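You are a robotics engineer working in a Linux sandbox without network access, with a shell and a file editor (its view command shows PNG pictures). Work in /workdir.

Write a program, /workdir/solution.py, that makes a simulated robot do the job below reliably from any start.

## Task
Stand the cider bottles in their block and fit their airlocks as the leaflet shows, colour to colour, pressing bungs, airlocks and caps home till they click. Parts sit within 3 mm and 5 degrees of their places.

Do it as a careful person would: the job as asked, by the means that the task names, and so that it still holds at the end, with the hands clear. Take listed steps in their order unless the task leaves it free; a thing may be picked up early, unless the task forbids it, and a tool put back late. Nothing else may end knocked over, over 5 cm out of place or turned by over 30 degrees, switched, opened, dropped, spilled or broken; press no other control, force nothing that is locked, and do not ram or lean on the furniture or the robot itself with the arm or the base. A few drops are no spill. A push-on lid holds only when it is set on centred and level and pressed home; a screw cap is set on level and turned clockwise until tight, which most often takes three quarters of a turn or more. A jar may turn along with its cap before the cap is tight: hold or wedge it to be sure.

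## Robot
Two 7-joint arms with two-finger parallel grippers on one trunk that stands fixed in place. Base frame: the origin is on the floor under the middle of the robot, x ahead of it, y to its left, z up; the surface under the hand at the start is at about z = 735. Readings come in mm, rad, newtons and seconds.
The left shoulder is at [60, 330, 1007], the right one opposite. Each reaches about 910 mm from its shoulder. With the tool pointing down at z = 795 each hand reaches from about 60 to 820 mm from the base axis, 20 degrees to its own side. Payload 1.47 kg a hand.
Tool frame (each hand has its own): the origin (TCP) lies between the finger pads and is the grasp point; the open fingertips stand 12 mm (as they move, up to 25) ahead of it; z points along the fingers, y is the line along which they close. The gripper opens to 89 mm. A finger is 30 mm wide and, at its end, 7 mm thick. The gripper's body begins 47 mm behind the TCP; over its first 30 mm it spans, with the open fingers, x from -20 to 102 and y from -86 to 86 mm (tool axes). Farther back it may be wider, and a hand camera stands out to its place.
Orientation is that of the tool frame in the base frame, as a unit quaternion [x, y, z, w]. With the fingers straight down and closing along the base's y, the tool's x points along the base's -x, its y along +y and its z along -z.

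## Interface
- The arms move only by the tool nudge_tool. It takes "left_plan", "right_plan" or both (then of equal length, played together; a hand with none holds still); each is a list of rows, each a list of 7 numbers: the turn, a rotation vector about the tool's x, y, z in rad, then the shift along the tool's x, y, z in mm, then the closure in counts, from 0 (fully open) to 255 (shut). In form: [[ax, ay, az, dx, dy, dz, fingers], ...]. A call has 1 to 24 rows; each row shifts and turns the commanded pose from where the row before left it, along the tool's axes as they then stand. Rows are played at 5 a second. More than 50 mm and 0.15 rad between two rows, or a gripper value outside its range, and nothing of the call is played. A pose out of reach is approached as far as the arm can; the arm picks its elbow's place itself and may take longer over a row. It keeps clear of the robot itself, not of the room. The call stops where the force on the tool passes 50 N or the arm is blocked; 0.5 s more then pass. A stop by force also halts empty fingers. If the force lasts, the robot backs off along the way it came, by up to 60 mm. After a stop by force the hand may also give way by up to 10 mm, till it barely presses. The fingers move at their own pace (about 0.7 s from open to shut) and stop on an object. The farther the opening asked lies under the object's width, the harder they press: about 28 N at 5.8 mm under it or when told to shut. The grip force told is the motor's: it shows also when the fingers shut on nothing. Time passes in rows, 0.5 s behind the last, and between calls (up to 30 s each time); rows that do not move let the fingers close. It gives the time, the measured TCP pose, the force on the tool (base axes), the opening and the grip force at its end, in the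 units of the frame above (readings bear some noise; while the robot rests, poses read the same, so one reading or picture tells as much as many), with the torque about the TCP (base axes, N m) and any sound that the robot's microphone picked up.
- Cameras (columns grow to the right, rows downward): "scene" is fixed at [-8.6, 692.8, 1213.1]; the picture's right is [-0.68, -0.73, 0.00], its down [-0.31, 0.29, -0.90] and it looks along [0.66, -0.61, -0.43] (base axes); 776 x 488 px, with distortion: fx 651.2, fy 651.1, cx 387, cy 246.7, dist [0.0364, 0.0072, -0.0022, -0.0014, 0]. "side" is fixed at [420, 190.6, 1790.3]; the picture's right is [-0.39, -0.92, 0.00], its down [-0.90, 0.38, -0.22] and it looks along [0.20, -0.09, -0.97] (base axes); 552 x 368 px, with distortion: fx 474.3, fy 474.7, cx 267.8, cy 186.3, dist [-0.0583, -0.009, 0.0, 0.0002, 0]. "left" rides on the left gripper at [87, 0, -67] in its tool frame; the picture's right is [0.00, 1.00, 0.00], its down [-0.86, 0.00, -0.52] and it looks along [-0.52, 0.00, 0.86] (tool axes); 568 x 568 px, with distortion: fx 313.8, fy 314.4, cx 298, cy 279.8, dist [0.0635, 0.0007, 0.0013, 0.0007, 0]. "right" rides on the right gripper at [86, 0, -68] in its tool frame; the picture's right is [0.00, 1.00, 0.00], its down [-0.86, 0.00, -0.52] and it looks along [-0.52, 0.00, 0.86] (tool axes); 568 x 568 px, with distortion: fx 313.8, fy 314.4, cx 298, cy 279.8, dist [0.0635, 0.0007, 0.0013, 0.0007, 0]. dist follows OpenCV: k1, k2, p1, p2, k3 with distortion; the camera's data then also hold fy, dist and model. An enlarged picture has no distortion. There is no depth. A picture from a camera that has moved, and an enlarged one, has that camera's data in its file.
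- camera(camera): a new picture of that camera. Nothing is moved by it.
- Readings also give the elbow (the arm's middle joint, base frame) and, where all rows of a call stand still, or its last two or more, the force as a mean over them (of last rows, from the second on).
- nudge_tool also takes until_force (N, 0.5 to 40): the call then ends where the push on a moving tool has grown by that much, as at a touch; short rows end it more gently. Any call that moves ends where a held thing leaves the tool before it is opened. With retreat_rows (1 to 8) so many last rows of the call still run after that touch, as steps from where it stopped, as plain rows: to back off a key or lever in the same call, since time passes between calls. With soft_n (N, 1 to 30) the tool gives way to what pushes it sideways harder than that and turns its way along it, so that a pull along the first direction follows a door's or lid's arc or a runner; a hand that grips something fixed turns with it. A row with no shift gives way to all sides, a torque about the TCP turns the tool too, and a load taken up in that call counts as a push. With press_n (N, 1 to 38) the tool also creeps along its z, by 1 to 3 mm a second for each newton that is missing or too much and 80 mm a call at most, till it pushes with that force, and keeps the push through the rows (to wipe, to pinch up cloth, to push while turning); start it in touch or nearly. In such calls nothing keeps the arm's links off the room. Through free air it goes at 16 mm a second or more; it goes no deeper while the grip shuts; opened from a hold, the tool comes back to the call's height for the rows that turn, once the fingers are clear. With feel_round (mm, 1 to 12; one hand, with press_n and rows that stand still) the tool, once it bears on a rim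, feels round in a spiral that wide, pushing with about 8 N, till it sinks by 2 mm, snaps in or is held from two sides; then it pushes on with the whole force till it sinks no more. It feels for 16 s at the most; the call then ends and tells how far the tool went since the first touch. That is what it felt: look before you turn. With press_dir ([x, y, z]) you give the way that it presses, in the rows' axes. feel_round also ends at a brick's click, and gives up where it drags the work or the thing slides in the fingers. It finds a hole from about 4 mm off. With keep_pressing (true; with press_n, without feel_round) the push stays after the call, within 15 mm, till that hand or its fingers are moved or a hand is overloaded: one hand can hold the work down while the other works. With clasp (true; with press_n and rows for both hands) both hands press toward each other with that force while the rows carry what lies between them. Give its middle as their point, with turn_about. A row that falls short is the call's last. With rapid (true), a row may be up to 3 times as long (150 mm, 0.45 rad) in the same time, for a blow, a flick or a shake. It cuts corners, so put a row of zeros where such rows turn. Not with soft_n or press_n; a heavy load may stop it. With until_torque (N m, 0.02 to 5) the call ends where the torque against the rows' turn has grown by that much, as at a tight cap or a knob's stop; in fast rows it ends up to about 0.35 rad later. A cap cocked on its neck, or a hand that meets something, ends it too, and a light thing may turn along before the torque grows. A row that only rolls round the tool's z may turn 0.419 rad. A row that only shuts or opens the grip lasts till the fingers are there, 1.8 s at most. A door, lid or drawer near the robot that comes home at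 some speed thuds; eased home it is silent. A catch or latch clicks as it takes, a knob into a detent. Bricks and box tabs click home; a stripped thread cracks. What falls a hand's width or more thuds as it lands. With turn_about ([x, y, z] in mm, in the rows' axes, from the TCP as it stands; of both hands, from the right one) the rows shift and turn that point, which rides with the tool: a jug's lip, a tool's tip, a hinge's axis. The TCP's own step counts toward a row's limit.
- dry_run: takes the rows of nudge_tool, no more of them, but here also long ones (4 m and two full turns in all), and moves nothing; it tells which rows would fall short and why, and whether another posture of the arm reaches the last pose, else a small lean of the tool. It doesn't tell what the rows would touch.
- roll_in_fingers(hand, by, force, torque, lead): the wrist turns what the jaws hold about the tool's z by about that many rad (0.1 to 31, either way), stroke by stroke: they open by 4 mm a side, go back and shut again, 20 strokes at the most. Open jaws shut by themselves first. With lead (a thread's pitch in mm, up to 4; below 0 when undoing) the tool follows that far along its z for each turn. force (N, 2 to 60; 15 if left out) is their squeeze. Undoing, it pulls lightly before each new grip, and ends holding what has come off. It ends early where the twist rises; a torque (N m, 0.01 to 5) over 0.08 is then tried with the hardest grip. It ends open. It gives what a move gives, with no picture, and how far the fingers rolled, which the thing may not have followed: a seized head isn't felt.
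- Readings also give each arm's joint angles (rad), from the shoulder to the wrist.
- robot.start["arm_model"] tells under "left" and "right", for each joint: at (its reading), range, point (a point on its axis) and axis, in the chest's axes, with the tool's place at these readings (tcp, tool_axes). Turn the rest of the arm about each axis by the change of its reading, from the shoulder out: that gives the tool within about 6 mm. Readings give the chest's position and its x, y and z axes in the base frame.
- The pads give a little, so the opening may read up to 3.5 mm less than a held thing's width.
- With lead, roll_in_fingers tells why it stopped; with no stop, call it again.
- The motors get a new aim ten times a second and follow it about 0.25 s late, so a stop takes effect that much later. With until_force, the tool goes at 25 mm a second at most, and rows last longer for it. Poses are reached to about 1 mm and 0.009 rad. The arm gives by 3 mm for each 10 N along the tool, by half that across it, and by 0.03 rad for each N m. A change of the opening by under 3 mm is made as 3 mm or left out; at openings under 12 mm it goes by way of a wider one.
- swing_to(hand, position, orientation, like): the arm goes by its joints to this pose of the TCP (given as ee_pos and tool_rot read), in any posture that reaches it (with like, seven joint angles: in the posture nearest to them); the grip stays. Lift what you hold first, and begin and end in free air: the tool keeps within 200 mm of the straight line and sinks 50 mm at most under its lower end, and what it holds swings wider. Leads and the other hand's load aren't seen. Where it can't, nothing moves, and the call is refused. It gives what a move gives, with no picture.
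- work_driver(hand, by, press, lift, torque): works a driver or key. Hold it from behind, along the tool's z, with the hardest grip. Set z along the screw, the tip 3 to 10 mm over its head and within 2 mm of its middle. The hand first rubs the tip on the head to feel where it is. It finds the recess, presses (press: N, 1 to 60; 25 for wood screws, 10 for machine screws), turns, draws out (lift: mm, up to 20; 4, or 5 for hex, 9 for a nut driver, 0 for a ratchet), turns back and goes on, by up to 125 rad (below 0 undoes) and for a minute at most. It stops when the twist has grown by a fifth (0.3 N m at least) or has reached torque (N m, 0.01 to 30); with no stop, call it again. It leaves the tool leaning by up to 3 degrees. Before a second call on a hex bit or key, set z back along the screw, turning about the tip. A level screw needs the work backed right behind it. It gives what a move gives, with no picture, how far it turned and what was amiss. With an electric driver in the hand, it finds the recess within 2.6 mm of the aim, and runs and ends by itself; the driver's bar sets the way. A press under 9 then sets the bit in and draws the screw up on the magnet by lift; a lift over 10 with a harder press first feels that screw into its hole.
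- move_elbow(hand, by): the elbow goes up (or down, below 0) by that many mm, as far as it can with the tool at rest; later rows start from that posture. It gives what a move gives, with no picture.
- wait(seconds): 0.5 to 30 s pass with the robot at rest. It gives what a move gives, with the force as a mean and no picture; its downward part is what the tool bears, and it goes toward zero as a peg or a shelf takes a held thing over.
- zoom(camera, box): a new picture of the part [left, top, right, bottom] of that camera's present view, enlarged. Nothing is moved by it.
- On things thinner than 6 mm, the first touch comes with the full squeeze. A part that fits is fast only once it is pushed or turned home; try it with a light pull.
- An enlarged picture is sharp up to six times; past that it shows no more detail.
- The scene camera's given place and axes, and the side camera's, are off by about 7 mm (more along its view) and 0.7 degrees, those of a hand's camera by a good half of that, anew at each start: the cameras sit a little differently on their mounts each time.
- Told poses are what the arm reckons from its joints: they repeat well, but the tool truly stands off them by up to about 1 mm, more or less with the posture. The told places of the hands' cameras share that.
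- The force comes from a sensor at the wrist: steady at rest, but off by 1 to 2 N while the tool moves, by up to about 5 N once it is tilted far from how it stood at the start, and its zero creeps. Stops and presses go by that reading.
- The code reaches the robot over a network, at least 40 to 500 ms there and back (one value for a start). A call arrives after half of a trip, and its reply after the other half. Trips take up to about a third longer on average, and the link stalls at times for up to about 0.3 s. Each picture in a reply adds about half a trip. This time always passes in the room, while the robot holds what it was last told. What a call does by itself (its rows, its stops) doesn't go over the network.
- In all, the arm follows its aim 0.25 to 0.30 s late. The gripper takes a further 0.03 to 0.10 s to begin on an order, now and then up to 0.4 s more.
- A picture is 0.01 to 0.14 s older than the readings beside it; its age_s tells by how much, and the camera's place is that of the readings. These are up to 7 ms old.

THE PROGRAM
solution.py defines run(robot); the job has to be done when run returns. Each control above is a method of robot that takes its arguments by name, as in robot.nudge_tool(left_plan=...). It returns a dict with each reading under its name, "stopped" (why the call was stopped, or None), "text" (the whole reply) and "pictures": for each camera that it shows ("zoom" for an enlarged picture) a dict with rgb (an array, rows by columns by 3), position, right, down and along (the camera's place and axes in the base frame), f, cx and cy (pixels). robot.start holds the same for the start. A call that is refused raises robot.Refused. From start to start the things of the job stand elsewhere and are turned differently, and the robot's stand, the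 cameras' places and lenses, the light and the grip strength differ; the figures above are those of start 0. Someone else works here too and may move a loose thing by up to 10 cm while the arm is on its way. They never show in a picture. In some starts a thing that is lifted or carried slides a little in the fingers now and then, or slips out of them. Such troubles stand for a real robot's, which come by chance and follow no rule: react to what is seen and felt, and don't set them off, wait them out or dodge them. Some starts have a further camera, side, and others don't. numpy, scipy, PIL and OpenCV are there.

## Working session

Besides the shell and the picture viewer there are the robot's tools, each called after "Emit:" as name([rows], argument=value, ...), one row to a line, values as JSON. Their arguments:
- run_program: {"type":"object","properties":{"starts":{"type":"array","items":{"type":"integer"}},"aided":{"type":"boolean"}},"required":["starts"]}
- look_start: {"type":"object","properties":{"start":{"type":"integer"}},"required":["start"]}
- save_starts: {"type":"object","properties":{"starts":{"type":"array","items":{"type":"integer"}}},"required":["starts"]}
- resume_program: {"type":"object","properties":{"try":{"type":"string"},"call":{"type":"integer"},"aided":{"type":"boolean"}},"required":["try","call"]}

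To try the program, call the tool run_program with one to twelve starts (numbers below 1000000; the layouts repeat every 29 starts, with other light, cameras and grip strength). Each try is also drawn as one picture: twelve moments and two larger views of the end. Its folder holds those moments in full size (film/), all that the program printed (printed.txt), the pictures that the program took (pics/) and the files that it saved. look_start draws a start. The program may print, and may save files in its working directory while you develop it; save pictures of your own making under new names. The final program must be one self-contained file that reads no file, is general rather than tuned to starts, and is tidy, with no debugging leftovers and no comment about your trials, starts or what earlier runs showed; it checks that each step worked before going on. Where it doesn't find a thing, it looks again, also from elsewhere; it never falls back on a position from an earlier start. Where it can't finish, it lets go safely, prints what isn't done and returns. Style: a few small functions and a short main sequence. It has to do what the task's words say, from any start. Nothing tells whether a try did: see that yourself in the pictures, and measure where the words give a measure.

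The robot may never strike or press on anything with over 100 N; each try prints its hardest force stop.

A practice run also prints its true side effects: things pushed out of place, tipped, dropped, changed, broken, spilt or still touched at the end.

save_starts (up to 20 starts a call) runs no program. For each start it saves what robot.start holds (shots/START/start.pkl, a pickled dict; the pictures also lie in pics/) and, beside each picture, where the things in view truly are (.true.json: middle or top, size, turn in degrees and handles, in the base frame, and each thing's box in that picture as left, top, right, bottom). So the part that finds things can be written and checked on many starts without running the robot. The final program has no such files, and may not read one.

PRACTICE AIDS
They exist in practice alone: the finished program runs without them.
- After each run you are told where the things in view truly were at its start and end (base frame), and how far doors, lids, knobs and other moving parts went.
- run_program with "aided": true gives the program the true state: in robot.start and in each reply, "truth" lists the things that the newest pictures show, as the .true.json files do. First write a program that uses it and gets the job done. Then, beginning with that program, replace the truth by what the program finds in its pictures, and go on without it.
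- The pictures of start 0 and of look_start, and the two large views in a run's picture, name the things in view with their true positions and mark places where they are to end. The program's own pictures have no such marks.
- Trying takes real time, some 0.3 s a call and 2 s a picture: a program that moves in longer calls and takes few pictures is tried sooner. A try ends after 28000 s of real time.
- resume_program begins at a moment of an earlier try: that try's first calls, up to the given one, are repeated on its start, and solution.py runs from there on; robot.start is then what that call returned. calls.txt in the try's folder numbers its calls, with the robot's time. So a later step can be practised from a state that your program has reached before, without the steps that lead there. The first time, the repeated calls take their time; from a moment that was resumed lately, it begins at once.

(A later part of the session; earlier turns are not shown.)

```bash
cd /workdir; ls; wc -l src/*.py dev/*.py; cat src/a_head.py src/b_things.py
```

```text
__pycache__
dev
m.png
m2.png
m_side0.png
m_side1.png
mont.py
pics
runs
shots
solution.py
src
start0
tab.py
tab.txt
    88 src/a_head.py
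   114 src/b_things.py
   209 src/c_vision.py
   163 src/c_world.py
   172 src/d_arm.py
   273 src/e_plan.py
   137 src/f_look.py
    87 src/g_bench.py
   265 src/h_job.py
    52 dev/base.py
   154 dev/c_vision_old.py
    12 dev/col.py
    12 dev/col2.py
    19 dev/col3.py
    23 dev/e1.py
    27 dev/e2.py
    44 dev/e3.py
    14 dev/fake.py
    17 dev/grid.py
    72 dev/hook.py
    25 dev/kin0.py
    20 dev/lay.py
    30 dev/off.py
    12 dev/off2.py
    12 dev/off3.py
    16 dev/off4.py
     9 dev/off5.py
    12 dev/off6.py
    36 dev/off7.py
    18 dev/off8.py
    18 dev/off9.py
    32 dev/shape.py
    37 dev/shape2.py
    49 dev/shape3.py
    17 dev/t1.py
    12 dev/truth.py
    22 dev/v.py
    14 dev/v1.py
    19 dev/v2.py
    32 dev/v3.py
     5 dev/v4.py
    13 dev/v5.py
    12 dev/v6.py
    17 dev/vis0.py
    25 dev/w.py
     5 dev/w1.py
    12 dev/w10.py
    19 dev/w2.py
    27 dev/w3.py
    38 dev/w4.py
    11 dev/w5.py
    14 dev/w6.py
     9 dev/w7.py
     5 dev/w8.py
    26 dev/w9.py
    67 dev/x1.py
    59 dev/x2.py
    12 dev/x3.py
  2772 total
"""Stands two cider bottles in their block and fits bungs, airlocks, floats and caps.

Lengths are in mm and poses are 4x4 matrices in the base frame. A part's own frame has its
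origin under the part's middle and z up, as the part stands when it is assembled.
"""
import copy
import itertools
from collections import namedtuple
from contextlib import suppress
from dataclasses import dataclass

import cv2
import numpy as np
from numpy.linalg import inv, norm
from scipy.spatial.transform import Rotation

UP = np.array([0.0, 0.0, 1.0])
TABLE = 735.0


class Trouble(Exception):
    """A step did not go as planned."""


# ---------------------------------------------------------------- geometry

def frame(position=(0, 0, 0), turn=(0, 0, 0)):
    """The pose with this position and rotation vector."""
    pose = np.eye(4)
    pose[:3, :3] = Rotation.from_rotvec(turn).as_matrix()
    pose[:3, 3] = position
    return pose


def framed(position, axes):
    """The pose with this position and these x, y and z axes."""
    return frame(position, Rotation.from_matrix(np.transpose(axes)).as_rotvec())


def turn_of(poses):
    return Rotation.from_matrix(poses[..., :3, :3]).as_rotvec()


def yawed(angle):
    return frame(turn=(0, 0, angle))


def shifted(pose, offset):
    return frame(offset) @ pose


def apply(pose, points):
    return np.asarray(points, float) @ pose[:3, :3].T + pose[:3, 3]


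def unit(vector):
    return vector / norm(vector, axis=-1, keepdims=True)


def wrap(angle):
    return (angle + np.pi) % (2 * np.pi) - np.pi


def angle_between(a, b):
    return float(np.arccos(np.clip(unit(a) @ unit(b), -1, 1)))


def heading(vector):
    return float(np.arctan2(vector[1], vector[0]))


def first(items):
    return items[0]


def circle(count):
    return np.arange(count) * 2 * np.pi / count


def lathe(*profile):
    """Points on the circles (height, radius) about z."""
    c, s = np.cos(circle(40)), np.sin(circle(40))
    return np.vstack([np.column_stack([r * c, r * s, np.full(40, h)]) for h, r in profile])


def box(xs, ys, zs):
    return np.array(list(itertools.product(xs, ys, zs)), float)

# ---------------------------------------------------------------- the things

HOLES = {'red': (-56, 5.8, 0), 'green': (56, 5.8, 0)}

# Each shape is a stack of convex pieces; 'colour' stands for the part's own red or green.
# Flat pieces are rims and marks that show in pictures.
SHAPES = {
    'bottle': [('any', lathe((0, 27), (3, 29), (35, 29))),
               ('colour', lathe((35, 29.3), (88.3, 29.3))),
               ('amber', lathe((88.3, 29), (95, 29), (111.5, 21.3), (127, 12.8))),
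               ('pale', lathe((127, 13), (150, 13))),
               ('any', lathe((150.1, 13))),
               ('any', lathe((150.2, 10.4)))],
    'bung': [('colour', lathe((0, 7.5), (3.8, 8.8), (16, 8.8))),
             ('colour', lathe((16, 14), (30, 14))),
             ('colour', lathe((30.1, 14))),
             ('any', lathe((30.2, 5.5)))],
    'airlock': [('colour', lathe((0, 2.9), (1.5, 4), (20, 4))),
                ('colour', lathe((20, 9), (24, 9))),
                ('colour', lathe((24, 9), (30, 17.5), (34, 17.5))),
                ('glass', lathe((34, 17.5), (75, 17.5))),
                ('rim', lathe((75.1, 17.5))),
                ('rim', lathe((75.2, 14.8))),
                ('rim', lathe((34.1, 4), (61, 4)))],
    'float': [('pale', lathe((0, 11.1), (33.8, 11.1), (35, 10.4))),
              ('pale', lathe((35.1, 10.6)))],
    'cap': [('colour', lathe((0, 21.2), (12.3, 21.2), (13, 20.2))),
            ('colour', lathe((13.1, 20.5)))],
    'block': [('wood', box((-115, 115), (-55, 55), (0, 46))),
              ('red', box((-82, -30), (-50, -31), (46.3,))),
              ('green', box((30, 82), (-50, -31), (46.3,))),
              ('any', lathe((46.1, 30.4)) + HOLES['red']),
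              ('any', lathe((46.1, 30.4)) + HOLES['green'])],
    'holder': [('wood', box((-65, 65), (-25, 25), (0, 26)))],
    'leaflet': [('pale', box((-210, 210), (y, 195), (0, 1.9 * (y + 35)))) for y in range(0, 140, 35)],
    'clutter': [('any', box((0, 700), (-800, 800), (0, 160)))],
}
BOXES = ('block', 'holder', 'leaflet', 'clutter')
# The inner radius of the parts that look alike both ways up but for their open lower end.
BORES = {'float': 9.5, 'cap': 18}


@dataclass(eq=False)
class Thing:
    kind: str
    colour: str = ''
    pose: np.ndarray = None

    def __str__(self):
        return f'{self.colour} {self.kind}'.strip()

    @property
    def shape(self):
        """Each piece's material and its points in the thing's own frame."""
        return [(self.colour if material == 'colour' else material, points) for material, points in SHAPES[self.kind]]

    @property
    def points(self):
        return np.vstack([points for _, points in SHAPES[self.kind]])

    @property
    def height(self):
        return self.points[:, 2].max()

    @property
    def middle(self):
        return apply(self.pose, self.height / 2 * UP)

    def at(self, pose):
        return Thing(self.kind, self.colour, pose)

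    def turned_over(self):
        return self.at(self.pose @ frame(self.height * UP, (np.pi, 0, 0)))

    def distance(self, points):
        """How far the points lie outside the boxes or cylinders round the pieces."""
        x, y, z = np.tensordot(self.pose[:3, :3].T, np.moveaxis(points - self.pose[:3, 3], -1, 0), 1)
        local = np.array([x, y, z] if self.kind in BOXES else [np.sqrt(x * x + y * y), z])
        distances = []
        for material, corners in SHAPES[self.kind]:
            low, high = (bound[-len(local):].reshape(-1, *[1] * x.ndim) for bound in (corners.min(0), corners.max(0)))
            if high[-1] > low[-1] and material != 'rim':
                beyond = np.maximum(local - high, low - local)
                distances.append(np.sqrt(np.sum(np.maximum(beyond, 0) ** 2, 0)) + np.minimum(beyond.max(0), 0))
        return np.min(distances, 0)

    def balls(self):
        """Small balls (x, y, z, radius) on the part's rims, in its own frame."""
        return np.insert(self.points[::5], 3, 3, axis=1)


def fingertip(width):
    """How far the fingertips stand ahead of the TCP at this opening."""
    return np.sqrt(55 ** 2 - (width / 2 - 9) ** 2) - 30.22


def finger_shape(width):
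    """The fingers' pads, plates and links in the tool frame."""
    tip, side, bend = fingertip(width), 0.507 * width - 0.19, np.linspace(0, np.pi / 2, 5)
    pieces = []
    for inner, outer, back, half, corner in ((0, 1.4, 0.33, 14.73, 3.1), (1.4, 6.15, 0, 16.68, 4),
                                             (6.15, 13.14, 11, 8.36, 0.4)):
        rim = [*zip(half + corner * (np.cos(bend) - 1), tip - back + corner * (np.sin(bend) - 1)), (half, tip - 38)]
        points = np.vstack([box((-x, x), (side + inner, side + outer), (z,)) for x, z in rim])
        pieces += [('dark', points), ('dark', points * [1, -1, 1])]
    return pieces


def hand_shape(width):
    """All of the hand that its camera sees."""
    tip, side = fingertip(width), width / 2
    link = np.vstack([box((-14, 14), (side, side + 22), (tip - 32,)), box((-20, 20), (0, 66), (-55,))])
    return finger_shape(width) + [('dark', link), ('dark', link * [1, -1, 1]),
                                  ('dark', box((0, 42), (-120, 120), (-60, -46)))]
```

```bash
cd /workdir; cat src/c_vision.py
```

```text
# ---------------------------------------------------------------- pictures

TABLE_TOP, WOOD, AMBER, PALE, GREEN, RED, DARK, ANY, HIDDEN = range(9)
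LABELS = {'wood': WOOD, 'amber': AMBER, 'pale': PALE, 'green': GREEN, 'red': RED, 'dark': DARK, 'any': ANY,
          'glass': PALE, 'rim': ANY}
SEE_THROUGH = ('glass', 'rim')


def chroma(rgb):
    """Log ratios of red and of blue to green, and the brightness."""
    smooth = cv2.GaussianBlur(rgb.astype(np.float32), (0, 0), 0.8) + 8
    red, green, blue = cv2.split(smooth)
    return np.log(red / green), np.log(blue / green), smooth.max(2)


def table_tint(rgb):
    red, blue, _ = chroma(rgb)
    yellow = (np.abs(red - 0.09) < 0.12) & (np.abs(blue + 0.45) < 0.17)
    return np.median(red[yellow]), np.median(blue[yellow])


def classify(rgb, tint):
    """The material of each pixel, judged against the table's colour; between table and pale it is left open."""
    red, blue, light = chroma(rgb)
    blue -= tint[1]
    warm = red - tint[0] + 0.3 * blue
    tests = (warm > 0.06, blue < -0.22, (blue > 0.14) & (warm < 0.07), warm < -0.17, warm > 0.4,
             (light < np.where(blue > 0.17, 70, 48)) & (np.abs(warm) < 0.2))
    labels = np.where(blue > 0.07, np.uint8(ANY), np.uint8(TABLE_TOP))
    for label, test in enumerate(tests, WOOD):
        labels[test] = label
    return labels


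def sample(image, pixels, blend=cv2.INTER_LINEAR):
    x, y = np.moveaxis(pixels.astype(np.float32), -1, 0)
    return cv2.remap(image, x, y, blend, borderMode=cv2.BORDER_REPLICATE)


class View:
    """A picture without distortion, with its camera's pose and its pixels' materials."""

    def __init__(self, picture, tint, correction):
        self.focal = np.array([picture['f'], picture.get('fy', picture['f'])])
        self.centre = np.array([picture['cx'], picture['cy']])
        self.told = framed(picture['position'], [picture[axis] for axis in ('right', 'down', 'along')])
        self.pose = self.told @ correction
        rgb = picture['rgb']
        shown = np.ones(rgb.shape[:2], np.uint8)
        if 'dist' in picture:
            lens = np.diag([*self.focal, 1.0])
            lens[:2, 2] = self.centre
            grid = cv2.initUndistortRectifyMap(lens, np.array(picture['dist']), None, lens, rgb.shape[1::-1],
                                               cv2.CV_32FC1)
            rgb = cv2.remap(rgb, *grid, cv2.INTER_LINEAR, borderMode=cv2.BORDER_REPLICATE)
            shown = cv2.remap(shown, *grid, cv2.INTER_NEAREST)
        self.labels = np.where(shown, classify(rgb, tint), np.uint8(HIDDEN))
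        self.rgb = cv2.GaussianBlur(rgb.astype(np.float32), (0, 0), 0.7 if 'dist' in picture else 1.1)
        self.size = np.array(self.labels.shape[::-1])

    def copy(self):
        twin = copy.copy(self)
        twin.labels = self.labels.copy()
        return twin

    @property
    def eye(self):
        return self.pose[:3, 3]

    def project(self, points):
        local = (np.asarray(points) - self.eye) @ self.pose[:3, :3]
        return self.centre + self.focal * local[..., :2] / np.maximum(local[..., 2:], 10)

    def ray(self, pixels):
        flat = (pixels - self.centre) / self.focal
        return unit(np.append(flat, np.ones_like(flat[..., :1]), -1) @ self.pose[:3, :3].T)

    def scale(self, point):
        """Millimetres a pixel at this point."""
        return max((point - self.eye) @ self.pose[:3, 2], 10) / self.focal[0]

    def holds(self, pixels, border=0):
        return np.all((pixels >= border) & (pixels <= self.size - 1 - border), -1)

    def labels_at(self, pixels):
        return np.where(self.holds(pixels), sample(self.labels, pixels, cv2.INTER_NEAREST), HIDDEN)

    def silhouettes(self, shape, pose):
        """Each piece's material, the pixels round it and their points, the nearest piece first."""
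        height = (self.eye - pose[:3, 3]) @ pose[:3, 2]
        for material, points in sorted(shape, key=lambda piece: abs(piece[1][:, 2].mean() - height)):
            pixels = self.project(apply(pose, points))
            hull = cv2.convexHull(pixels.astype(np.float32), returnPoints=False)[:, 0]
            yield material, pixels[hull], points[hull]

    def hide(self, shape, pose, margin):
        for _, pixels, _ in self.silhouettes(shape, pose):
            fill(self.labels, pixels, HIDDEN, margin)


def fill(image, pixels, value, margin=0):
    corners = np.round(np.clip(pixels, -2000, 2000) * 16).astype(np.int32)
    cv2.fillConvexPoly(image, corners, value, shift=4)
    if margin:
        cv2.polylines(image, [corners], True, value, 2 * margin + 1, shift=4)


# ---------------------------------------------------------------- laying shapes on edges

class Outline:
    """Points on a shape's visible outlines in a view, and the edges that the picture shows near each."""

    def __init__(self, view, shape, pose, reach):
        self.view = view
        self.grain = view.scale(apply(pose, shape[0][1].mean(0)))
        covered = (view.labels == HIDDEN).astype(np.uint8)
        found = []
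        for material, pixels, points in view.silhouettes(shape, pose):
            sides = np.roll(pixels, -1, 0) - pixels
            lengths = np.append(0, np.cumsum(norm(sides, axis=1)))
            at = np.interp(np.linspace(0, lengths[-1], 90, endpoint=False), lengths, np.arange(len(lengths)))
            index = np.minimum(at.astype(int), len(sides) - 1)
            spots = points[index] + (at - index)[:, None] * (np.roll(points, -1, 0) - points)[index]
            seen = view.project(apply(pose, spots))
            shown = view.holds(seen, 3) & (sample(covered, seen[None], cv2.INTER_NEAREST)[0] == 0)
            label, weight = ANY if material in SEE_THROUGH else LABELS[material], np.sqrt(lengths[-1] * self.grain / 90)
            found.append(np.column_stack([spots, unit(sides[index, ::-1] * [1, -1] + 1e-9),
                                          np.full((90, 2), (label, weight))])[shown])
            if material not in SEE_THROUGH:
                fill(covered, pixels, 1, 2)
        found = np.vstack(found)
        self.points, self.normals, self.weights = found[:, :3], found[:, 3:5], found[:, 6]
        self.pixels = view.project(apply(pose, self.points))
        self.offsets, self.strengths = np.zeros((2, len(found), 4))
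        if len(found):
            self.search(found[:, 5:6], int(reach / self.grain) + 4)

    def search(self, materials, span):
        """The four strongest edges along each normal that have the right material inside."""
        rays = self.pixels[:, None] + self.normals[:, None] * np.arange(-span - 2, span + 3)[:, None]
        colours = sample(self.view.rgb, rays)
        steps = norm(colours[:, 2:] - colours[:, :-2], axis=2) / (colours[:, 1:-1].max(2) + 50)
        before, step, after = steps[:, :-2], steps[:, 1:-1], steps[:, 2:]
        labels = self.view.labels_at(rays)
        inside = labels[:, :-4]
        fitting = np.select([(inside == materials) | (materials == ANY), inside == ANY], [1, 0.5], 0.15)
        fitting *= (labels[:, 2:-2] != HIDDEN) & ((materials != DARK) | (labels[:, 4:] != DARK))
        strengths = ((step >= before) & (step > after)) * fitting * step ** 2 / (step ** 2 + 0.07 ** 2)
        offsets = np.arange(-span, span + 1) + (after - before) / np.maximum(4 * step - 2 * before - 2 * after, 1e-6)
        best = np.argsort(-strengths, 1)[:, :4]
        self.strengths = np.take_along_axis(strengths, best, 1)
        self.offsets = np.clip(np.take_along_axis(offsets, best, 1), -span - 1, span + 1) * self.grain

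    def shifts(self, pose):
        """How far each point moves along its normal, in mm, when the shape takes this pose."""
        return np.sum((self.view.project(apply(pose, self.points)) - self.pixels) * self.normals, 1) * self.grain


def align(sights, place, spread, reaches):
    """The offsets that best lay shapes on the pictures' edges, and the share of outline then matched.

    sights lists a view and a shape for each pose that place(offsets) gives; spread tells how
    large each offset is likely to be.
    """
    spread = np.array(spread, float)
    offsets, share = np.zeros(len(spread)), 0.0
    guesses = np.random.default_rng(0).normal(size=(1200, len(spread))) * np.linspace(0, 1.6, 1200)[:, None]
    for reach in reaches:
        outlines = [Outline(*sight, pose, reach) for sight, pose in zip(sights, place(offsets * spread))]
        edges, strengths, weights = (np.concatenate([getattr(outline, name) for outline in outlines])
                                     for name in ('offsets', 'strengths', 'weights'))
        if len(edges) < 12:
            return offsets * spread, 0.0
        grains = np.concatenate([np.full((len(outline.points), 1), outline.grain) for outline in outlines])
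        slopes = 100 * np.column_stack([
            np.concatenate([outline.shifts(pose) for outline, pose in zip(outlines, place((offsets + probe) * spread))])
            for probe in 0.01 * np.eye(len(spread))])

        def support(step, width):
            errors = edges - (step @ slopes.T)[..., None]
            return strengths / (1 + (errors / np.hypot(width, 0.6 * grains)) ** 2) ** 2

        step = np.zeros(len(spread))
        if reach == reaches[0]:
            merits = support(guesses, reach / 6).max(2) @ weights / weights.sum()
            step = guesses[np.argmax(merits - 0.004 * np.sum(guesses ** 2, 1))]
        for width in reach * np.array([0.3, 0.3, 0.25, 0.2, 0.15, 0.15]) + 0.15:
            votes = support(step, width)
            nearest = edges[np.arange(len(edges)), votes.argmax(1)]
            trust = 0.06 * weights * votes.max(1) / (0.12 + 0.3 * grains[:, 0]) ** 2
            step = np.linalg.solve(slopes.T @ (trust[:, None] * slopes) + np.eye(len(spread)),
                                   slopes.T @ (trust * nearest) - offsets)
        offsets = offsets + step
        share = support(step, 0.7).max(1) @ weights / weights.sum()
    return offsets * spread, share


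def refine(thing, views, spread, reaches=(8, 3, 1.5), pivot=None, shape=None):
    """The thing's pose as the views show it, shifted and turned about a pivot, and the share matched."""
    pivot = frame(thing.middle) if pivot is None else pivot
    free = np.flatnonzero(spread)

    def place(offsets):
        change = np.zeros(6)
        change[free] = offsets
        return [pivot @ frame(change[:3], change[3:]) @ inv(pivot) @ thing.pose] * len(views)

    offsets, share = align([(view, shape or thing.shape) for view in views], place, np.array(spread)[free], reaches)
    return place(offsets)[0], share
```

```bash
cd /workdir; cat src/c_world.py src/d_arm.py
```

```text
# ---------------------------------------------------------------- finding things

# The tilts at which a thing can rest, and the material by whose patches it is sought.
RESTS = {'holder': (0,), 'bottle': (0, 90), 'airlock': (90, 0, 180), 'cap': (0,), 'bung': (0, 68, 90, 180),
         'float': (0, 90)}


def painted(view, thing):
    """The materials that the thing would show in a window of the view, and that window."""
    pieces = list(view.silhouettes(thing.shape, thing.pose))
    pixels = np.vstack([outline for _, outline, _ in pieces])
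    low, high = np.clip([pixels.min(0) - 6, pixels.max(0) + 7], 0, view.size).astype(int)
    canvas = np.zeros((high - low)[::-1], np.uint8)
    if canvas.size:
        for material, outline, _ in reversed(pieces):
            fill(canvas, outline - low, LABELS[material])
    return canvas, (slice(low[1], high[1]), slice(low[0], high[0]))


def agreement(thing, views):
    """From -1 to 1: how well the views' materials fill the thing's picture and end at its border."""
    gains, areas = 0.0, 1e-6
    for view in views:
        if (thing.middle - view.eye) @ view.pose[:3, 2] < 60:
            continue
        canvas, window = painted(view, thing)
        if canvas.any():
            labels = view.labels[window]
            telling = (canvas > 0) & (canvas != ANY) & (labels < DARK)
            grown = cv2.dilate(np.where(canvas == ANY, 0, canvas), np.ones((9, 9), np.uint8))
            spill = (cv2.dilate(canvas, np.ones((3, 3), np.uint8)) == 0) & (grown > 0) & (labels == grown)
            miss = np.where(labels == TABLE_TOP, 1, 0.5)[telling & (labels != canvas)].sum()
            weight = view.scale(thing.middle) ** 2
            gains += weight * (np.sum(telling & (labels == canvas)) - miss - np.sum(spill))
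            areas += weight * (0.7 * np.sum(telling) + 0.3 * np.sum((canvas > 0) & (canvas != ANY)))
    return gains / areas * min(areas / 250, 1)


def explain(thing, views):
    """Marks the thing's pixels as accounted for."""
    for view in views:
        if thing.kind == 'leaflet':
            view.hide(thing.shape, thing.pose, 2)
            continue
        canvas, window = painted(view, thing)
        if canvas.any() and (thing.middle - view.eye) @ view.pose[:3, 2] > 60:
            labels = view.labels[window]
            for material, _ in thing.shape:
                index = LABELS[material]
                near = cv2.dilate((canvas == index).astype(np.uint8), np.ones((5, 5), np.uint8)) > 0
                labels[near & ((labels == index) | (thing.kind not in BOXES) & (labels != TABLE_TOP))
                       & (labels != HIDDEN)] = ANY


def patches(view, material):
    """Rays to the middles of a material's patches."""
    mask = cv2.morphologyEx((view.labels == LABELS[material]).astype(np.uint8), cv2.MORPH_OPEN,
                            np.ones((3, 3), np.uint8))
    _, _, stats, middles = cv2.connectedComponentsWithStats(mask)
    areas = stats[1:, cv2.CC_STAT_AREA]
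    return view.ray(middles[1:][(areas > 24) & (areas < 20000)])


def clues(views, material):
    """Points over the table where a material's patches meet, the best attested first."""
    rays = [(view.eye, ray) for view in views for ray in patches(view, material) if ray[2] < -0.2]
    points = [eye + ray * (TABLE + 16 - eye[2]) / ray[2] for eye, ray in rays]
    for (eye, ray), (other_eye, other_ray) in itertools.combinations(rays, 2):
        if ray @ other_ray < 0.985 and eye is not other_eye:
            lengths = np.linalg.lstsq(np.column_stack([ray, -other_ray]), other_eye - eye, rcond=None)[0]
            ends = np.array([eye + lengths[0] * ray, other_eye + lengths[1] * other_ray])
            if norm(ends[0] - ends[1]) < 8:
                points.append(ends.mean(0))
    points = np.array([point for point in points if np.all((point > (260, -560, TABLE)) & (point < (1000, 760, 830)))])
    found = []
    while len(points) and len(found) < 24:
        close = norm(points[:, None] - points, axis=2) < 9
        group = close[np.argmax(close.sum(1))]
        found.append(points[group].mean(0))
        points = points[~group]
    return found


def support_height(point, things):
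    """The top of whatever lies under the point."""
    boxes = [thing for thing in things if thing.kind in ('block', 'holder')]
    return max([TABLE] + [TABLE + thing.height for thing in boxes
                          if thing.distance(np.append(point[:2], TABLE + 10)) < 0])


def lowered(thing, pose, height):
    return shifted(pose, (height - apply(pose, thing.points)[:, 2].min()) * UP)


def guesses(thing, views, known):
    """Poses in which the thing would rest at a patch of its material."""
    material = thing.colour or thing.shape[0][0]
    mark = np.vstack([points for made_of, points in thing.shape if made_of == material])
    mark = np.array([0, 0, 26 if thing.kind == 'airlock' else mark[:, 2].mean()])
    for clue in clues(views, material):
        for tilt in RESTS[thing.kind]:
            turns = circle(24)[:12] if thing.kind == 'holder' else circle(12 if tilt % 180 else 1)
            for turn in turns:
                pose = frame(clue, (0, 0, turn)) @ frame(turn=(0, np.radians(tilt), 0)) @ frame(-mark)
                rested = lowered(thing, pose, TABLE)
                yield rested if pose[2, 3] < rested[2, 3] + 12 else lowered(thing, pose, support_height(clue, known))


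def block_guesses(views):
    for red, green in itertools.product(clues(views, 'red'), clues(views, 'green')):
        if abs(norm(green - red) - 112) < 12 and abs(red[2] + green[2] - 2 * TABLE - 92) < 24:
            yield frame((*(red + green)[:2] / 2, TABLE), (0, 0, heading(green - red))) @ frame((0, 40.5, 0))


def table_play(thing, rise=0):
    """How far a resting thing may be shifted and turned from where it is thought to be."""
    turn = 0.06 if thing.kind in BOXES else 0 if abs(thing.pose[2, 2]) > 0.99 else 0.2
    return 5, 5, rise, 0, 0, turn


def settled(thing, views):
    """The thing's pose fitted to the views: as it rests, or freely where that matches clearly better."""
    views = [view for view in views if view.holds(view.project(thing.middle))]
    if not views:
        return thing.pose
    pose, share = refine(thing, views, table_play(thing))
    if thing.kind not in BOXES:
        loose, loose_share = refine(thing.at(pose), views, (3, 3, 4, 0.1, 0.1, 0.1), (6, 3, 1.5))
        heights, rest_heights = apply(loose, thing.points)[:, 2], apply(pose, thing.points)[:, 2]
        if np.abs(heights - rest_heights).max() > 3.5 and heights.min() > TABLE - 2 and loose_share > share + 0.06:
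            return loose
    return pose


def find(kind, colour, views, known):
    """The thing of this kind that the views show best, apart from the known ones, or None."""
    wanted = Thing(kind, colour)
    poses = block_guesses(views) if kind == 'block' else guesses(wanted, views, known)
    rated = [(agreement(thing, views), thing) for thing in map(wanted.at, poses)
             if all(other.distance(thing.middle) > 0 for other in known)]
    fitted = [thing.at(settled(thing, views))
              for merit, thing in sorted(rated, key=first, reverse=True)[:4] if merit > 0]
    merit, best = max(((agreement(thing, views), thing) for thing in fitted), key=first, default=(0, None))
    return best if merit > 0.3 else None


def find_leaflet(views):
    """The leaflet, by the front edge of the large patch of table that it hides in every view."""
    grid = np.dstack([*np.meshgrid(np.arange(680, 1080, 4.0), np.arange(-520, 760, 4.0)), np.full((320, 100), TABLE)])
    labels = np.array([view.labels_at(view.project(grid)) for view in views])
    hidden = (labels != TABLE_TOP).all(0) & (labels == PALE).any(0)
    hidden = cv2.morphologyEx(hidden.astype(np.uint8), cv2.MORPH_CLOSE, np.ones((3, 3), np.uint8))
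    hidden = cv2.morphologyEx(hidden, cv2.MORPH_OPEN, np.ones((3, 3), np.uint8))
    outlines = cv2.findContours(hidden, cv2.RETR_EXTERNAL, cv2.CHAIN_APPROX_SIMPLE)[0]
    if not outlines:
        return None
    hull = cv2.approxPolyDP(cv2.convexHull(max(outlines, key=cv2.contourArea)), 2.5, True)[:, 0]
    corners = grid[hull[:, 1], hull[:, 0]]
    sides = np.roll(corners, -1, 0) - corners
    front = np.argmin(sides[:, 1])
    if sides[front, 1] > -200:
        return None
    return Thing('leaflet', '', frame(corners[front] + sides[front] / 2, (0, 0, heading(sides[front]))))
# ---------------------------------------------------------------- the arms

LINK = 62


def hand_balls(width):
    """Balls (x, y, z, radius) in the tool frame that fill the hand at this opening."""
    tip, side = fingertip(width), width / 2
    half = [(x, side + 3.2, tip - back, 3.2) for x in np.linspace(-13, 13, 5) for back in (3.2, 12, 22, 32)]
    half += [(x, side + 7.5, tip - back, 6) for x in (-3, 3) for back in (16, 26)]
    half += [(x, side + out, tip - back, 10) for x in (-6, 6) for out, back in ((10, 46), (24, 60))]
    half += [(0, 0.35 * width + 46, -0.3 * width - 39, 14), (0, 22, -77, 31), (0, 15, -110, 39)]
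    middle = [(91, 0, -77, 21), (63, 0, -98, 15), (-40, 0, -90, 24), (0, 0, -150, 43), (0, 0, -200, 52),
              (0, 0, -247, 58)]
    return np.vstack([half, np.array(half) * [1, -1, 1, 1], middle])


def carried(poses, balls):
    """The balls as each of these poses places them."""
    centres = balls[:, :3] @ np.swapaxes(poses[..., :3, :3], -1, -2) + poses[..., None, :3, 3]
    return np.concatenate([centres, np.broadcast_to(balls[:, 3:], (*centres.shape[:-1], 1))], -1)


def tool_pose(position, azimuth, tilt):
    """The fingers point down but for a tilt toward the azimuth; the camera is on that side."""
    return frame(position, (0, 0, azimuth)) @ frame(turn=(0, -tilt, 0)) @ frame(turn=(np.pi, 0, 0))


class Chain:
    """An arm's kinematics, for many postures at once."""

    def __init__(self, model, chest, side):
        self.side = side
        self.at = np.array(model['at'])
        self.limits = np.array(model['range']).T + [[0.12], [-0.12]]
        self.limits[0, 3] = 0.6
        self.points, self.axes = apply(chest, model['point']), unit(np.array(model['axis'])) @ chest[:3, :3].T
        self.tool = chest @ framed(model['tcp'], model['tool_axes'])

    def forward(self, joints):
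        """The tool's poses, and the joints' points and axes."""
        poses, points, axes = np.tile(np.eye(4), (len(joints), 1, 1)), [], []
        for point, axis, angles in zip(self.points, self.axes, (joints - self.at).T):
            points.append(poses[:, :3, :3] @ point + poses[:, :3, 3])
            axes.append(poses[:, :3, :3] @ axis)
            poses[:, :3, :3] = poses[:, :3, :3] @ Rotation.from_rotvec(np.outer(angles, axis)).as_matrix()
            poses[:, :3, 3] = points[-1] - poses[:, :3, :3] @ point
        return poses @ self.tool, np.stack(points, 1), np.stack(axes, 1)

    def approach(self, targets, joints, rounds=12):
        """Postures near these that reach the targets, and whether each does."""
        for _ in range(rounds):
            poses, points, axes = self.forward(joints)
            turns = Rotation.from_matrix(targets[:, :3, :3] @ np.swapaxes(poses[:, :3, :3], 1, 2))
            errors = np.hstack([(targets - poses)[:, :3, 3] / 300, turns.as_rotvec()])
            slopes = np.concatenate([np.cross(axes, poses[:, None, :3, 3] - points) / 300, axes], 2)
            damping = 1e-3 + 0.3 * np.sum(errors ** 2, 1)
            square = np.swapaxes(slopes, 1, 2) @ slopes + damping[:, None, None] * np.eye(6)
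            steps = (slopes @ np.linalg.solve(square, errors[..., None]))[..., 0]
            joints = joints + steps / np.maximum(1, np.abs(steps).max(1, keepdims=True) / 0.5)
            joints = np.clip(joints, *self.limits)
        return joints, norm(errors, axis=1) < 2e-3

    def solve(self, targets):
        """Postures with the elbow up that reach the targets, and whether each does."""
        wrists = targets[:, :3, 3] - 247 * targets[:, :3, 2] - self.points[0]
        joints = np.tile([0, 0.1, 0, 1.9, 0, 1.1, 0], (len(targets), 1))
        joints[:, 0] = -self.side * np.arctan2(wrists[:, 1], wrists[:, 0])
        poses, _, axes = self.forward(joints)
        twists = np.sum(np.cross(poses[:, :3, 1], targets[:, :3, 1]) * axes[:, 6], 1)
        joints[:, 6] = np.arctan2(twists, np.sum(poses[:, :3, 1] * targets[:, :3, 1], 1))
        return self.approach(targets, joints, 22)

    def within_reach(self, targets):
        """The targets, drawn in level toward the shoulder where the wrist would be too far out."""
        wrists = targets[:, :3, 3] - 247 * targets[:, :3, 2] - self.points[0]
        allowed = np.sqrt(np.maximum(615 ** 2 - wrists[:, 2] ** 2, 300 ** 2))
        excess = np.maximum(np.hypot(*wrists[:, :2].T) - allowed, 0)
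        targets = targets.copy()
        targets[:, :2, 3] -= unit(wrists[:, :2]) * excess[:, None]
        return targets

    def strain(self, joints):
        """A cost that grows as a posture nears its limits or a stretched elbow."""
        spare = np.minimum(joints - self.limits[0], self.limits[1] - joints)
        return np.sum(np.maximum(0, 1 - spare / 0.4) ** 2, 1) + 0.15 * np.sum(joints[:, [2, 4]] ** 2, 1)

    def link_balls(self, joints):
        _, points, _ = self.forward(joints)
        centres = [points[:, a] + share * (points[:, b] - points[:, a])
                   for a, b, shares in ((1, 3, (0.4, 0.7)), (3, 4, (0, 0.25, 0.5, 0.75, 1))) for share in shares]
        return np.dstack([np.stack(centres, 1), np.full((len(joints), len(centres)), LINK)])


class Arm:
    """One arm: its readings, the pose last asked of it, what it holds and its plain moves."""

    def __init__(self, robot, name, readings):
        self.robot, self.name, self.readings = robot, name, readings
        self.side = 1 if name == 'left' else -1
        chest = framed(readings['chest position'], readings['chest axes'])
        self.chain = Chain(readings['arm_model'][name], chest, self.side)
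        self.aim, self.closure = self.pose, 0
        self.load, self.grasp, self.other = None, None, None
        self.camera, self.shunned = Camera(self), []

    def read(self, key):
        return np.array(self.readings[f'{self.name}_{key}'], float)

    @property
    def pose(self):
        return frame(self.read('ee_pos'), Rotation.from_quat(self.read('tool_rot')).as_rotvec())

    @property
    def joints(self):
        return self.read('joint angles')

    @property
    def width(self):
        return float(self.read('gripper_width'))

    @property
    def load_pose(self):
        return self.pose @ inv(self.grasp)

    def call(self, control, **arguments):
        try:
            reply = control(**arguments)
        except self.robot.Refused as refusal:
            raise Trouble(f'the {self.name} arm refused: {refusal}') from None
        self.readings.update(reply)
        return reply

    def swing(self, pose, joints):
        """Goes to the pose by the joints or, where that is refused, along the same curve by the tool."""
        try:
            reply = self.call(self.robot.swing_to, hand=self.name, position=pose[:3, 3].tolist(), like=joints.tolist(),
                              orientation=Rotation.from_matrix(pose[:3, :3]).as_quat().tolist())
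            arrived = not reply['stopped']
        except Trouble:
            curve = self.chain.forward(np.linspace(self.joints, joints, 4)[1:-1])[0]
            arrived = all(self.slide(stop) for stop in (*curve, pose))
        self.aim = pose if arrived else self.pose
        if not arrived:
            raise Trouble(f'the {self.name} arm was stopped on its way')

    def play(self, rows, **options):
        plan = [[*map(float, row), self.closure] for row in rows]
        return self.call(self.robot.nudge_tool, **{f'{self.name}_plan': plan}, **options)

    def slide(self, target, step=15, **options):
        """Goes straight to the target; tells whether it got there."""
        change = inv(self.aim) @ target
        turn, shift = turn_of(change), change[:3, 3]
        count = min(int(max(norm(shift) / step, norm(turn) / 0.08)) + 1, 24)
        rows = [[*turn / count, *shift / count @ frame(turn=turn * row / count)[:3, :3]] for row in range(count)]
        stopped = self.play(rows, **options)['stopped']
        arrived = not stopped and norm((self.pose - target)[:3, 3]) < 4
        self.aim = target if arrived else self.pose
        return arrived

    def open_to(self, width):
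        self.closure = int(np.clip(round((88.8 - width) / 0.351), 0, 255))
        self.play([np.zeros(6)])

    def balls(self, joints, poses=None):
        """Balls that cover the arm, the hand and its load in each of these postures."""
        poses = self.chain.forward(joints)[0] if poses is None else poses
        balls = [carried(poses, hand_balls(self.width)), self.chain.link_balls(joints)]
        if self.load:
            balls.append(carried(poses @ inv(self.grasp), self.load.balls()))
        return np.concatenate(balls, 1)
```

```bash
cd /workdir; cat src/e_plan.py
```

```text
# ---------------------------------------------------------------- clearances and routes

WALL, COLUMNS = -600, 140


def gap(things, balls):
    """The least distance from each set of balls to the things, as far as they are near."""
    gaps, centres = np.full(balls.shape[:-1], 70.0), np.moveaxis(balls[..., :3], -1, 0).copy()
    for thing in things:
        corners = apply(thing.pose, thing.points)
        near = np.all([np.maximum(values - high, low - values) < balls[..., 3] + 70
                       for values, low, high in zip(centres, corners.min(0), corners.max(0))], 0)
        gaps[near] = np.minimum(gaps[near], thing.distance(balls[near, :3]) - balls[near, 3])
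    return gaps.min(-1)


def table_gap(balls):
    return (balls[..., 2] - balls[..., 3]).min(-1) - TABLE


def room_gap(balls, other):
    """The least distance from each set of balls to the side wall, the arms' columns and the other arm."""
    balls = balls[:, balls[0, :, 3] > 15]
    others = other.balls(other.joints[None])[0]
    others = others[others[:, 3] > 15]
    apart = norm(balls[..., None, :3] - others[:, :3], axis=-1) - others[:, 3] - 15
    behind = np.where(balls[..., 3] < LINK, balls[..., 0] - COLUMNS, 999)
    return (np.min([apart.min(-1), balls[..., 1] - WALL, behind], 0) - balls[..., 3]).min(-1)


def subdivided(stops, step):
    """The postures with more between them, so that no joint turns by more than a step."""
    legs = [np.linspace(a, b, int(np.abs(b - a).max() / step) + 2)[1:]
            for a, b in zip(stops, stops[1:]) if np.abs(b - a).max() > 0.01]
    return np.vstack([stops[:1], *legs] if legs else stops[[0, -1]])


def route_cost(arm, stops, things):
    path = subdivided(stops, 0.05)
    poses = arm.chain.forward(path)[0]
    balls = arm.balls(path, poses)
    clear = np.min([gap(things, balls), table_gap(balls), room_gap(balls, arm.other) + 15], 0)
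    from_ends = norm(poses[:, None, :3, 3] - poses[[0, -1], :3, 3], axis=2)
    needed = np.min(clear[[0, -1]] - 3 + 0.15 * from_ends, 1)
    if np.any(clear < np.minimum(needed, 12)):
        return np.inf
    cost = 0.05 * len(path) + 0.2 * len(subdivided(stops, 1.2)) + 0.1 * np.max(np.minimum(needed, 45) - clear)
    if arm.load and arm.load.kind == 'bottle':
        lean = np.arccos(np.clip(poses[:, 2, :3] @ arm.grasp[2, :3], -1, 1))
        cost += 20 * max(lean.max() - 0.1, 0)
    return cost


def raised(arm, stops, level):
    """Postures like these with the tool at least this high; a held bottle stays upright."""
    targets = arm.chain.forward(stops)[0]
    targets[:, 2, 3] = np.maximum(targets[:, 2, 3], level)
    if arm.load and arm.load.kind == 'bottle':
        axes = targets[:, :3, :3] @ arm.grasp[2, :3]
        targets[:, :3, :3] = Rotation.from_rotvec(np.cross(axes, UP)).as_matrix() @ targets[:, :3, :3]
    return arm.chain.approach(arm.chain.within_reach(targets), stops)[0]


def ways_out(arm, posture, things):
    """Postures that can be reached straight from this one, the roomiest and least stretched first."""
    pose = arm.chain.forward(posture[None])[0][0]
    offsets = box((-130, -60, 0, 60), (-130, -60, 0, 60, 130), (0, 70))
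    targets = np.array([pose @ BACK] + [shifted(pose, offset) for offset in offsets])
    stops, _ = arm.chain.approach(targets, np.tile(posture, (len(targets), 1)))
    merits = gap(things, arm.balls(stops)) + 20 * stops[:, 3]
    return [stop for stop in stops[np.argsort(-merits)]
            if route_cost(arm, np.array([posture, stop]), things) < np.inf] + [posture]


def routes(arm, ends, things):
    """Sets of ways between two postures, each ever higher: first directly, then by ways out at both ends."""
    def over(inner):
        return [np.vstack([ends[0], inner[0], raised(arm, np.linspace(*inner, count), level), inner[1], ends[1]])
                for count in (2, 4, 7) for level in (940, 1000, 1060, 1120, 1190)]

    yield [ends] + over(ends)
    exits = [ways_out(arm, end, things)[:3] for end in ends]
    yield over([ends[0], exits[1][0]]) + over([exits[0][0], ends[1]])
    for inner in itertools.product(*exits):
        yield over(inner)


def travel(arm, target, things, near=None):
    """Brings the tool to the target by a clear route, in a posture like near."""
    (goal,), (reached,) = (arm.chain.solve(target[None]) if near is None else
                           arm.chain.approach(target[None], near[None]))
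    things = [thing for thing in things if thing is not arm.load]
    for ways in routes(arm, np.array([arm.joints, goal]), things) if reached else ():
        cost, stops = min(((route_cost(arm, stops, things), stops) for stops in ways), key=first)
        if cost < np.inf:
            stops = subdivided(stops, 1.2)[1:]
            for stop, pose in zip(stops, [*arm.chain.forward(stops)[0][:-1], target]):
                arm.swing(pose, stop)
            return
    raise Trouble(f'the {arm.name} arm has no clear way')


def park(arm, things):
    home = tool_pose((300, 430 * arm.side, 1170), 0, 0)
    if norm((arm.aim - home)[:3, 3]) > 5:
        travel(arm, home, things)


# ---------------------------------------------------------------- grasps

# How a part is pinched: its width there, how far behind the fingertips, the heights on it (the usual one first)
# and how far from the pads' middle it may sit.
Pinch = namedtuple('Pinch', 'width inset heights offsets')
PINCH = {'bottle': Pinch(26, 7, (138,), (0,)),
         'bung': Pinch(28, 5, (23, 21), (0, -11, 11)),
         'airlock': Pinch(35, 5.5, (55,), (0,)),
         'float': Pinch(22, 4, (29, 31, 17), (0, -11, 11)),
         'cap': Pinch(42, 4.6, (7.2, 4), (0, -11, 11))}
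SLACKS = (10, 7, 4)
BACK = frame((0, 0, -60))
LIFT = 55 * UP


def grasps_of(kind):
    """Tool poses in a part's frame, tilted about the closing line, and their costs.

    A part whose ends look alike is only taken so that the camera sees one of them on the way.
    """
    width, inset, heights, offsets = PINCH[kind]
    tilts = [tilt for tilt in wrap(circle(24)) if kind not in BORES or abs(np.cos(tilt - 0.54)) > 0.42]
    grips = list(itertools.product(heights, tilts, offsets))
    grasps = [tool_pose(height * UP, 0, tilt) @ frame((offset, 0, inset - fingertip(width)))
              for height, tilt, offset in grips]
    return np.array(grasps), np.array([0.5 * (height != heights[0]) + 0.5 * bool(offset) for height, _, offset in grips])


def spins_of(pose):
    """Turns about the part's axis to try: all round, or, where it lies, near a level closing line."""
    if abs(pose[2, 2]) > 0.7:
        return np.array([yawed(angle) for angle in circle(24)])
    level = heading(pose[2, :2])
    return np.array([yawed(level + half + roll) for half in (0, np.pi) for roll in np.linspace(-0.55, 0.55, 11)])


def opening_at(tool, part, things):
    """As wide an opening for the part as there is room for at this tool pose."""
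    for width in PINCH[part.kind].width + np.array(SLACKS):
        balls = carried(tool, hand_balls(width))
        if table_gap(balls) > 1 and gap([thing for thing in things if thing is not part], balls) > 0.5:
            break
    return width


def reach_costs(arm, kind, tools, things, supports):
    """How awkward each tool pose at a part is, with the ways back and up (infinite if barred); the postures."""
    costs, postures = np.full(len(tools), np.inf), np.zeros((len(tools), 7))
    shut, hand, wide = (hand_balls(PINCH[kind].width + slack) for slack in (0, min(SLACKS), max(SLACKS)))
    hand[hand[:, 3] > 8, 3] += 4
    free = np.flatnonzero(tools[:, 2, 2] < 0.55)
    free = free[table_gap(carried(tools[free], np.vstack([shut, hand]))) > 0.8]
    free = free[gap(supports, carried(tools[free], shut)) > 0.8]
    clear = gap(things, carried(tools[free], hand))
    free, clear = free[clear > -1], clear[clear > -1]
    if len(free):
        postures[free], reached = arm.chain.solve(tools[free])
        free, clear = free[reached], clear[reached]
    if len(free):
        here, joints = tools[free], postures[free]
        cost = 2 * (1 + here[:, 2, 2]) + arm.chain.strain(joints) + (table_gap(carried(here, wide)) < 1)
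        for there in (here @ BACK, shifted(here, LIFT)):
            nearby, reached = arm.chain.approach(there, joints, 6)
            reached &= room_gap(arm.balls(nearby, there), arm.other) > 10
            clear = np.min([clear] + [gap(things, carried(poses, hand)) for poses in (there, (here + there) / 2)], 0)
            cost += np.where(reached, np.sum((nearby - joints) ** 2, 1) + arm.chain.strain(nearby) / 2, np.inf)
        for failed in arm.shunned:
            change = inv(failed) @ here
            cost += 2 * ((norm(change[:, :3, 3], axis=1) < 30) & (norm(turn_of(change), axis=1) < 0.5))
        costs[free] = np.where(clear > -1, cost + 10 / np.maximum(clear + 2, 1), np.inf)
    return costs, postures


@dataclass
class Move:
    """An arm's tool pose and posture at a part; spot is where to put the part if not at its goal."""
    cost: float
    arm: Arm = None
    tool: np.ndarray = None
    joints: np.ndarray = None
    spot: np.ndarray = None


def cheapest(moves):
    return min(moves, key=lambda move: move.cost, default=Move(np.inf))


class Reaches:
    """An arm's tool poses at a part in this pose, for each grasp and each spin, with their costs and postures."""

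    def __init__(self, arm, part, pose, things, supports=(), grasps=None):
        self.arm, self.part = arm, part
        self.grasps, extra = grasps_of(part.kind) if grasps is None else (grasps, np.zeros(len(grasps)))
        self.tools = pose @ spins_of(pose) @ self.grasps[:, None]
        things = [thing for thing in things if thing is not part and thing not in supports]
        costs, postures = reach_costs(arm, part.kind, self.tools.reshape(-1, 4, 4), things, supports)
        self.costs = costs.reshape(self.tools.shape[:2]) + extra[:, None]
        self.postures = postures.reshape(*self.costs.shape, 7)

    def best(self, extra=0):
        costs = self.costs + extra
        index = np.unravel_index(np.argmin(costs), costs.shape)
        return Move(costs[index], self.arm, self.tools[index], self.postures[index])

    def best_toward(self, goal, things, supports=()):
        """The best move that also serves for setting the part at the goal."""
        usable = np.isfinite(self.costs).any(1)
        extra = np.full(self.costs.shape, np.inf)
        if usable.any():
            places = Reaches(self.arm, self.part, goal, things, supports, self.grasps[usable])
            extra[usable] = places.costs.min(1, keepdims=True)
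        return self.best(extra)


def direct_move(arms, part, start, goal, things, supports=()):
    """The best way for one arm to take the part at start and, if there is a goal, to set it there."""
    picks = [Reaches(arm, part, start, things) for arm in arms]
    return cheapest(reach.best() if goal is None else reach.best_toward(goal, things, supports) for reach in picks)


def free_spots(part, things):
    """Places on the table between the arms, the roomiest first."""
    spots = np.array([(x, y, TABLE + 20) for x in range(380, 641, 20) for y in range(-300, 301, 20)], float)
    room = np.min([thing.distance(spots) - (25 if thing.kind in ('bottle', 'block') else 0)
                   for thing in things if thing is not part], 0)
    merit = np.minimum(room, 85) - 0.1 * np.hypot(spots[:, 0] - 470, spots[:, 1])
    for _ in range(4):
        spot = spots[np.argmax(merit)]
        merit[norm(spots - spot, axis=1) < 110] = -np.inf
        yield np.array([*spot[:2], TABLE])


def resting_poses(part, spot):
    """Poses in which the part may be put down at the spot: an airlock only lies, a bottle only stands."""
    lying = [lowered(part, frame(spot, (0, 0, angle)) @ frame((-part.height / 2, 0, 0), (0, np.pi / 2, 0)), TABLE)
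             for angle in circle(4)]
    return [frame(spot)] * (part.kind != 'airlock') + lying * (part.kind != 'bottle')


def relay_move(arms, part, goal, things, supports=(), coming=()):
    """The best way to put the part down where it can be taken to the goal from, also with the coming things."""
    best, later = Move(np.inf), [*things, *coming]
    picks = [Reaches(arm, part, part.pose, things) for arm in arms]
    for spot in free_spots(part, later):
        for pose in resting_poses(part, spot):
            move = cheapest(reach.best_toward(pose, things) for reach in picks)
            move.spot = pose
            if move.cost + 0.5 < best.cost:
                move.cost += direct_move(arms, part, pose, goal, later, supports).cost
                best = cheapest([best, move])
        if best.cost < 8:
            break
    return best


def plan_move(arms, part, goal, things, supports):
    """The next move of the part: straight to its goal or, if that is awkward, to a better spot."""
    move = direct_move(arms, part, part.pose, goal, things, supports)
    if move.cost > (3 if part.kind != 'airlock' and part.pose[2, 2] > 0.9 else 5):
        move = cheapest([move, relay_move(arms, part, goal, things, supports)])
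    if move.cost == np.inf:
        move = relay_move(arms, part, None, things)
    if move.cost == np.inf:
        raise Trouble(f'no hand can get at the {part}')
    return move
```

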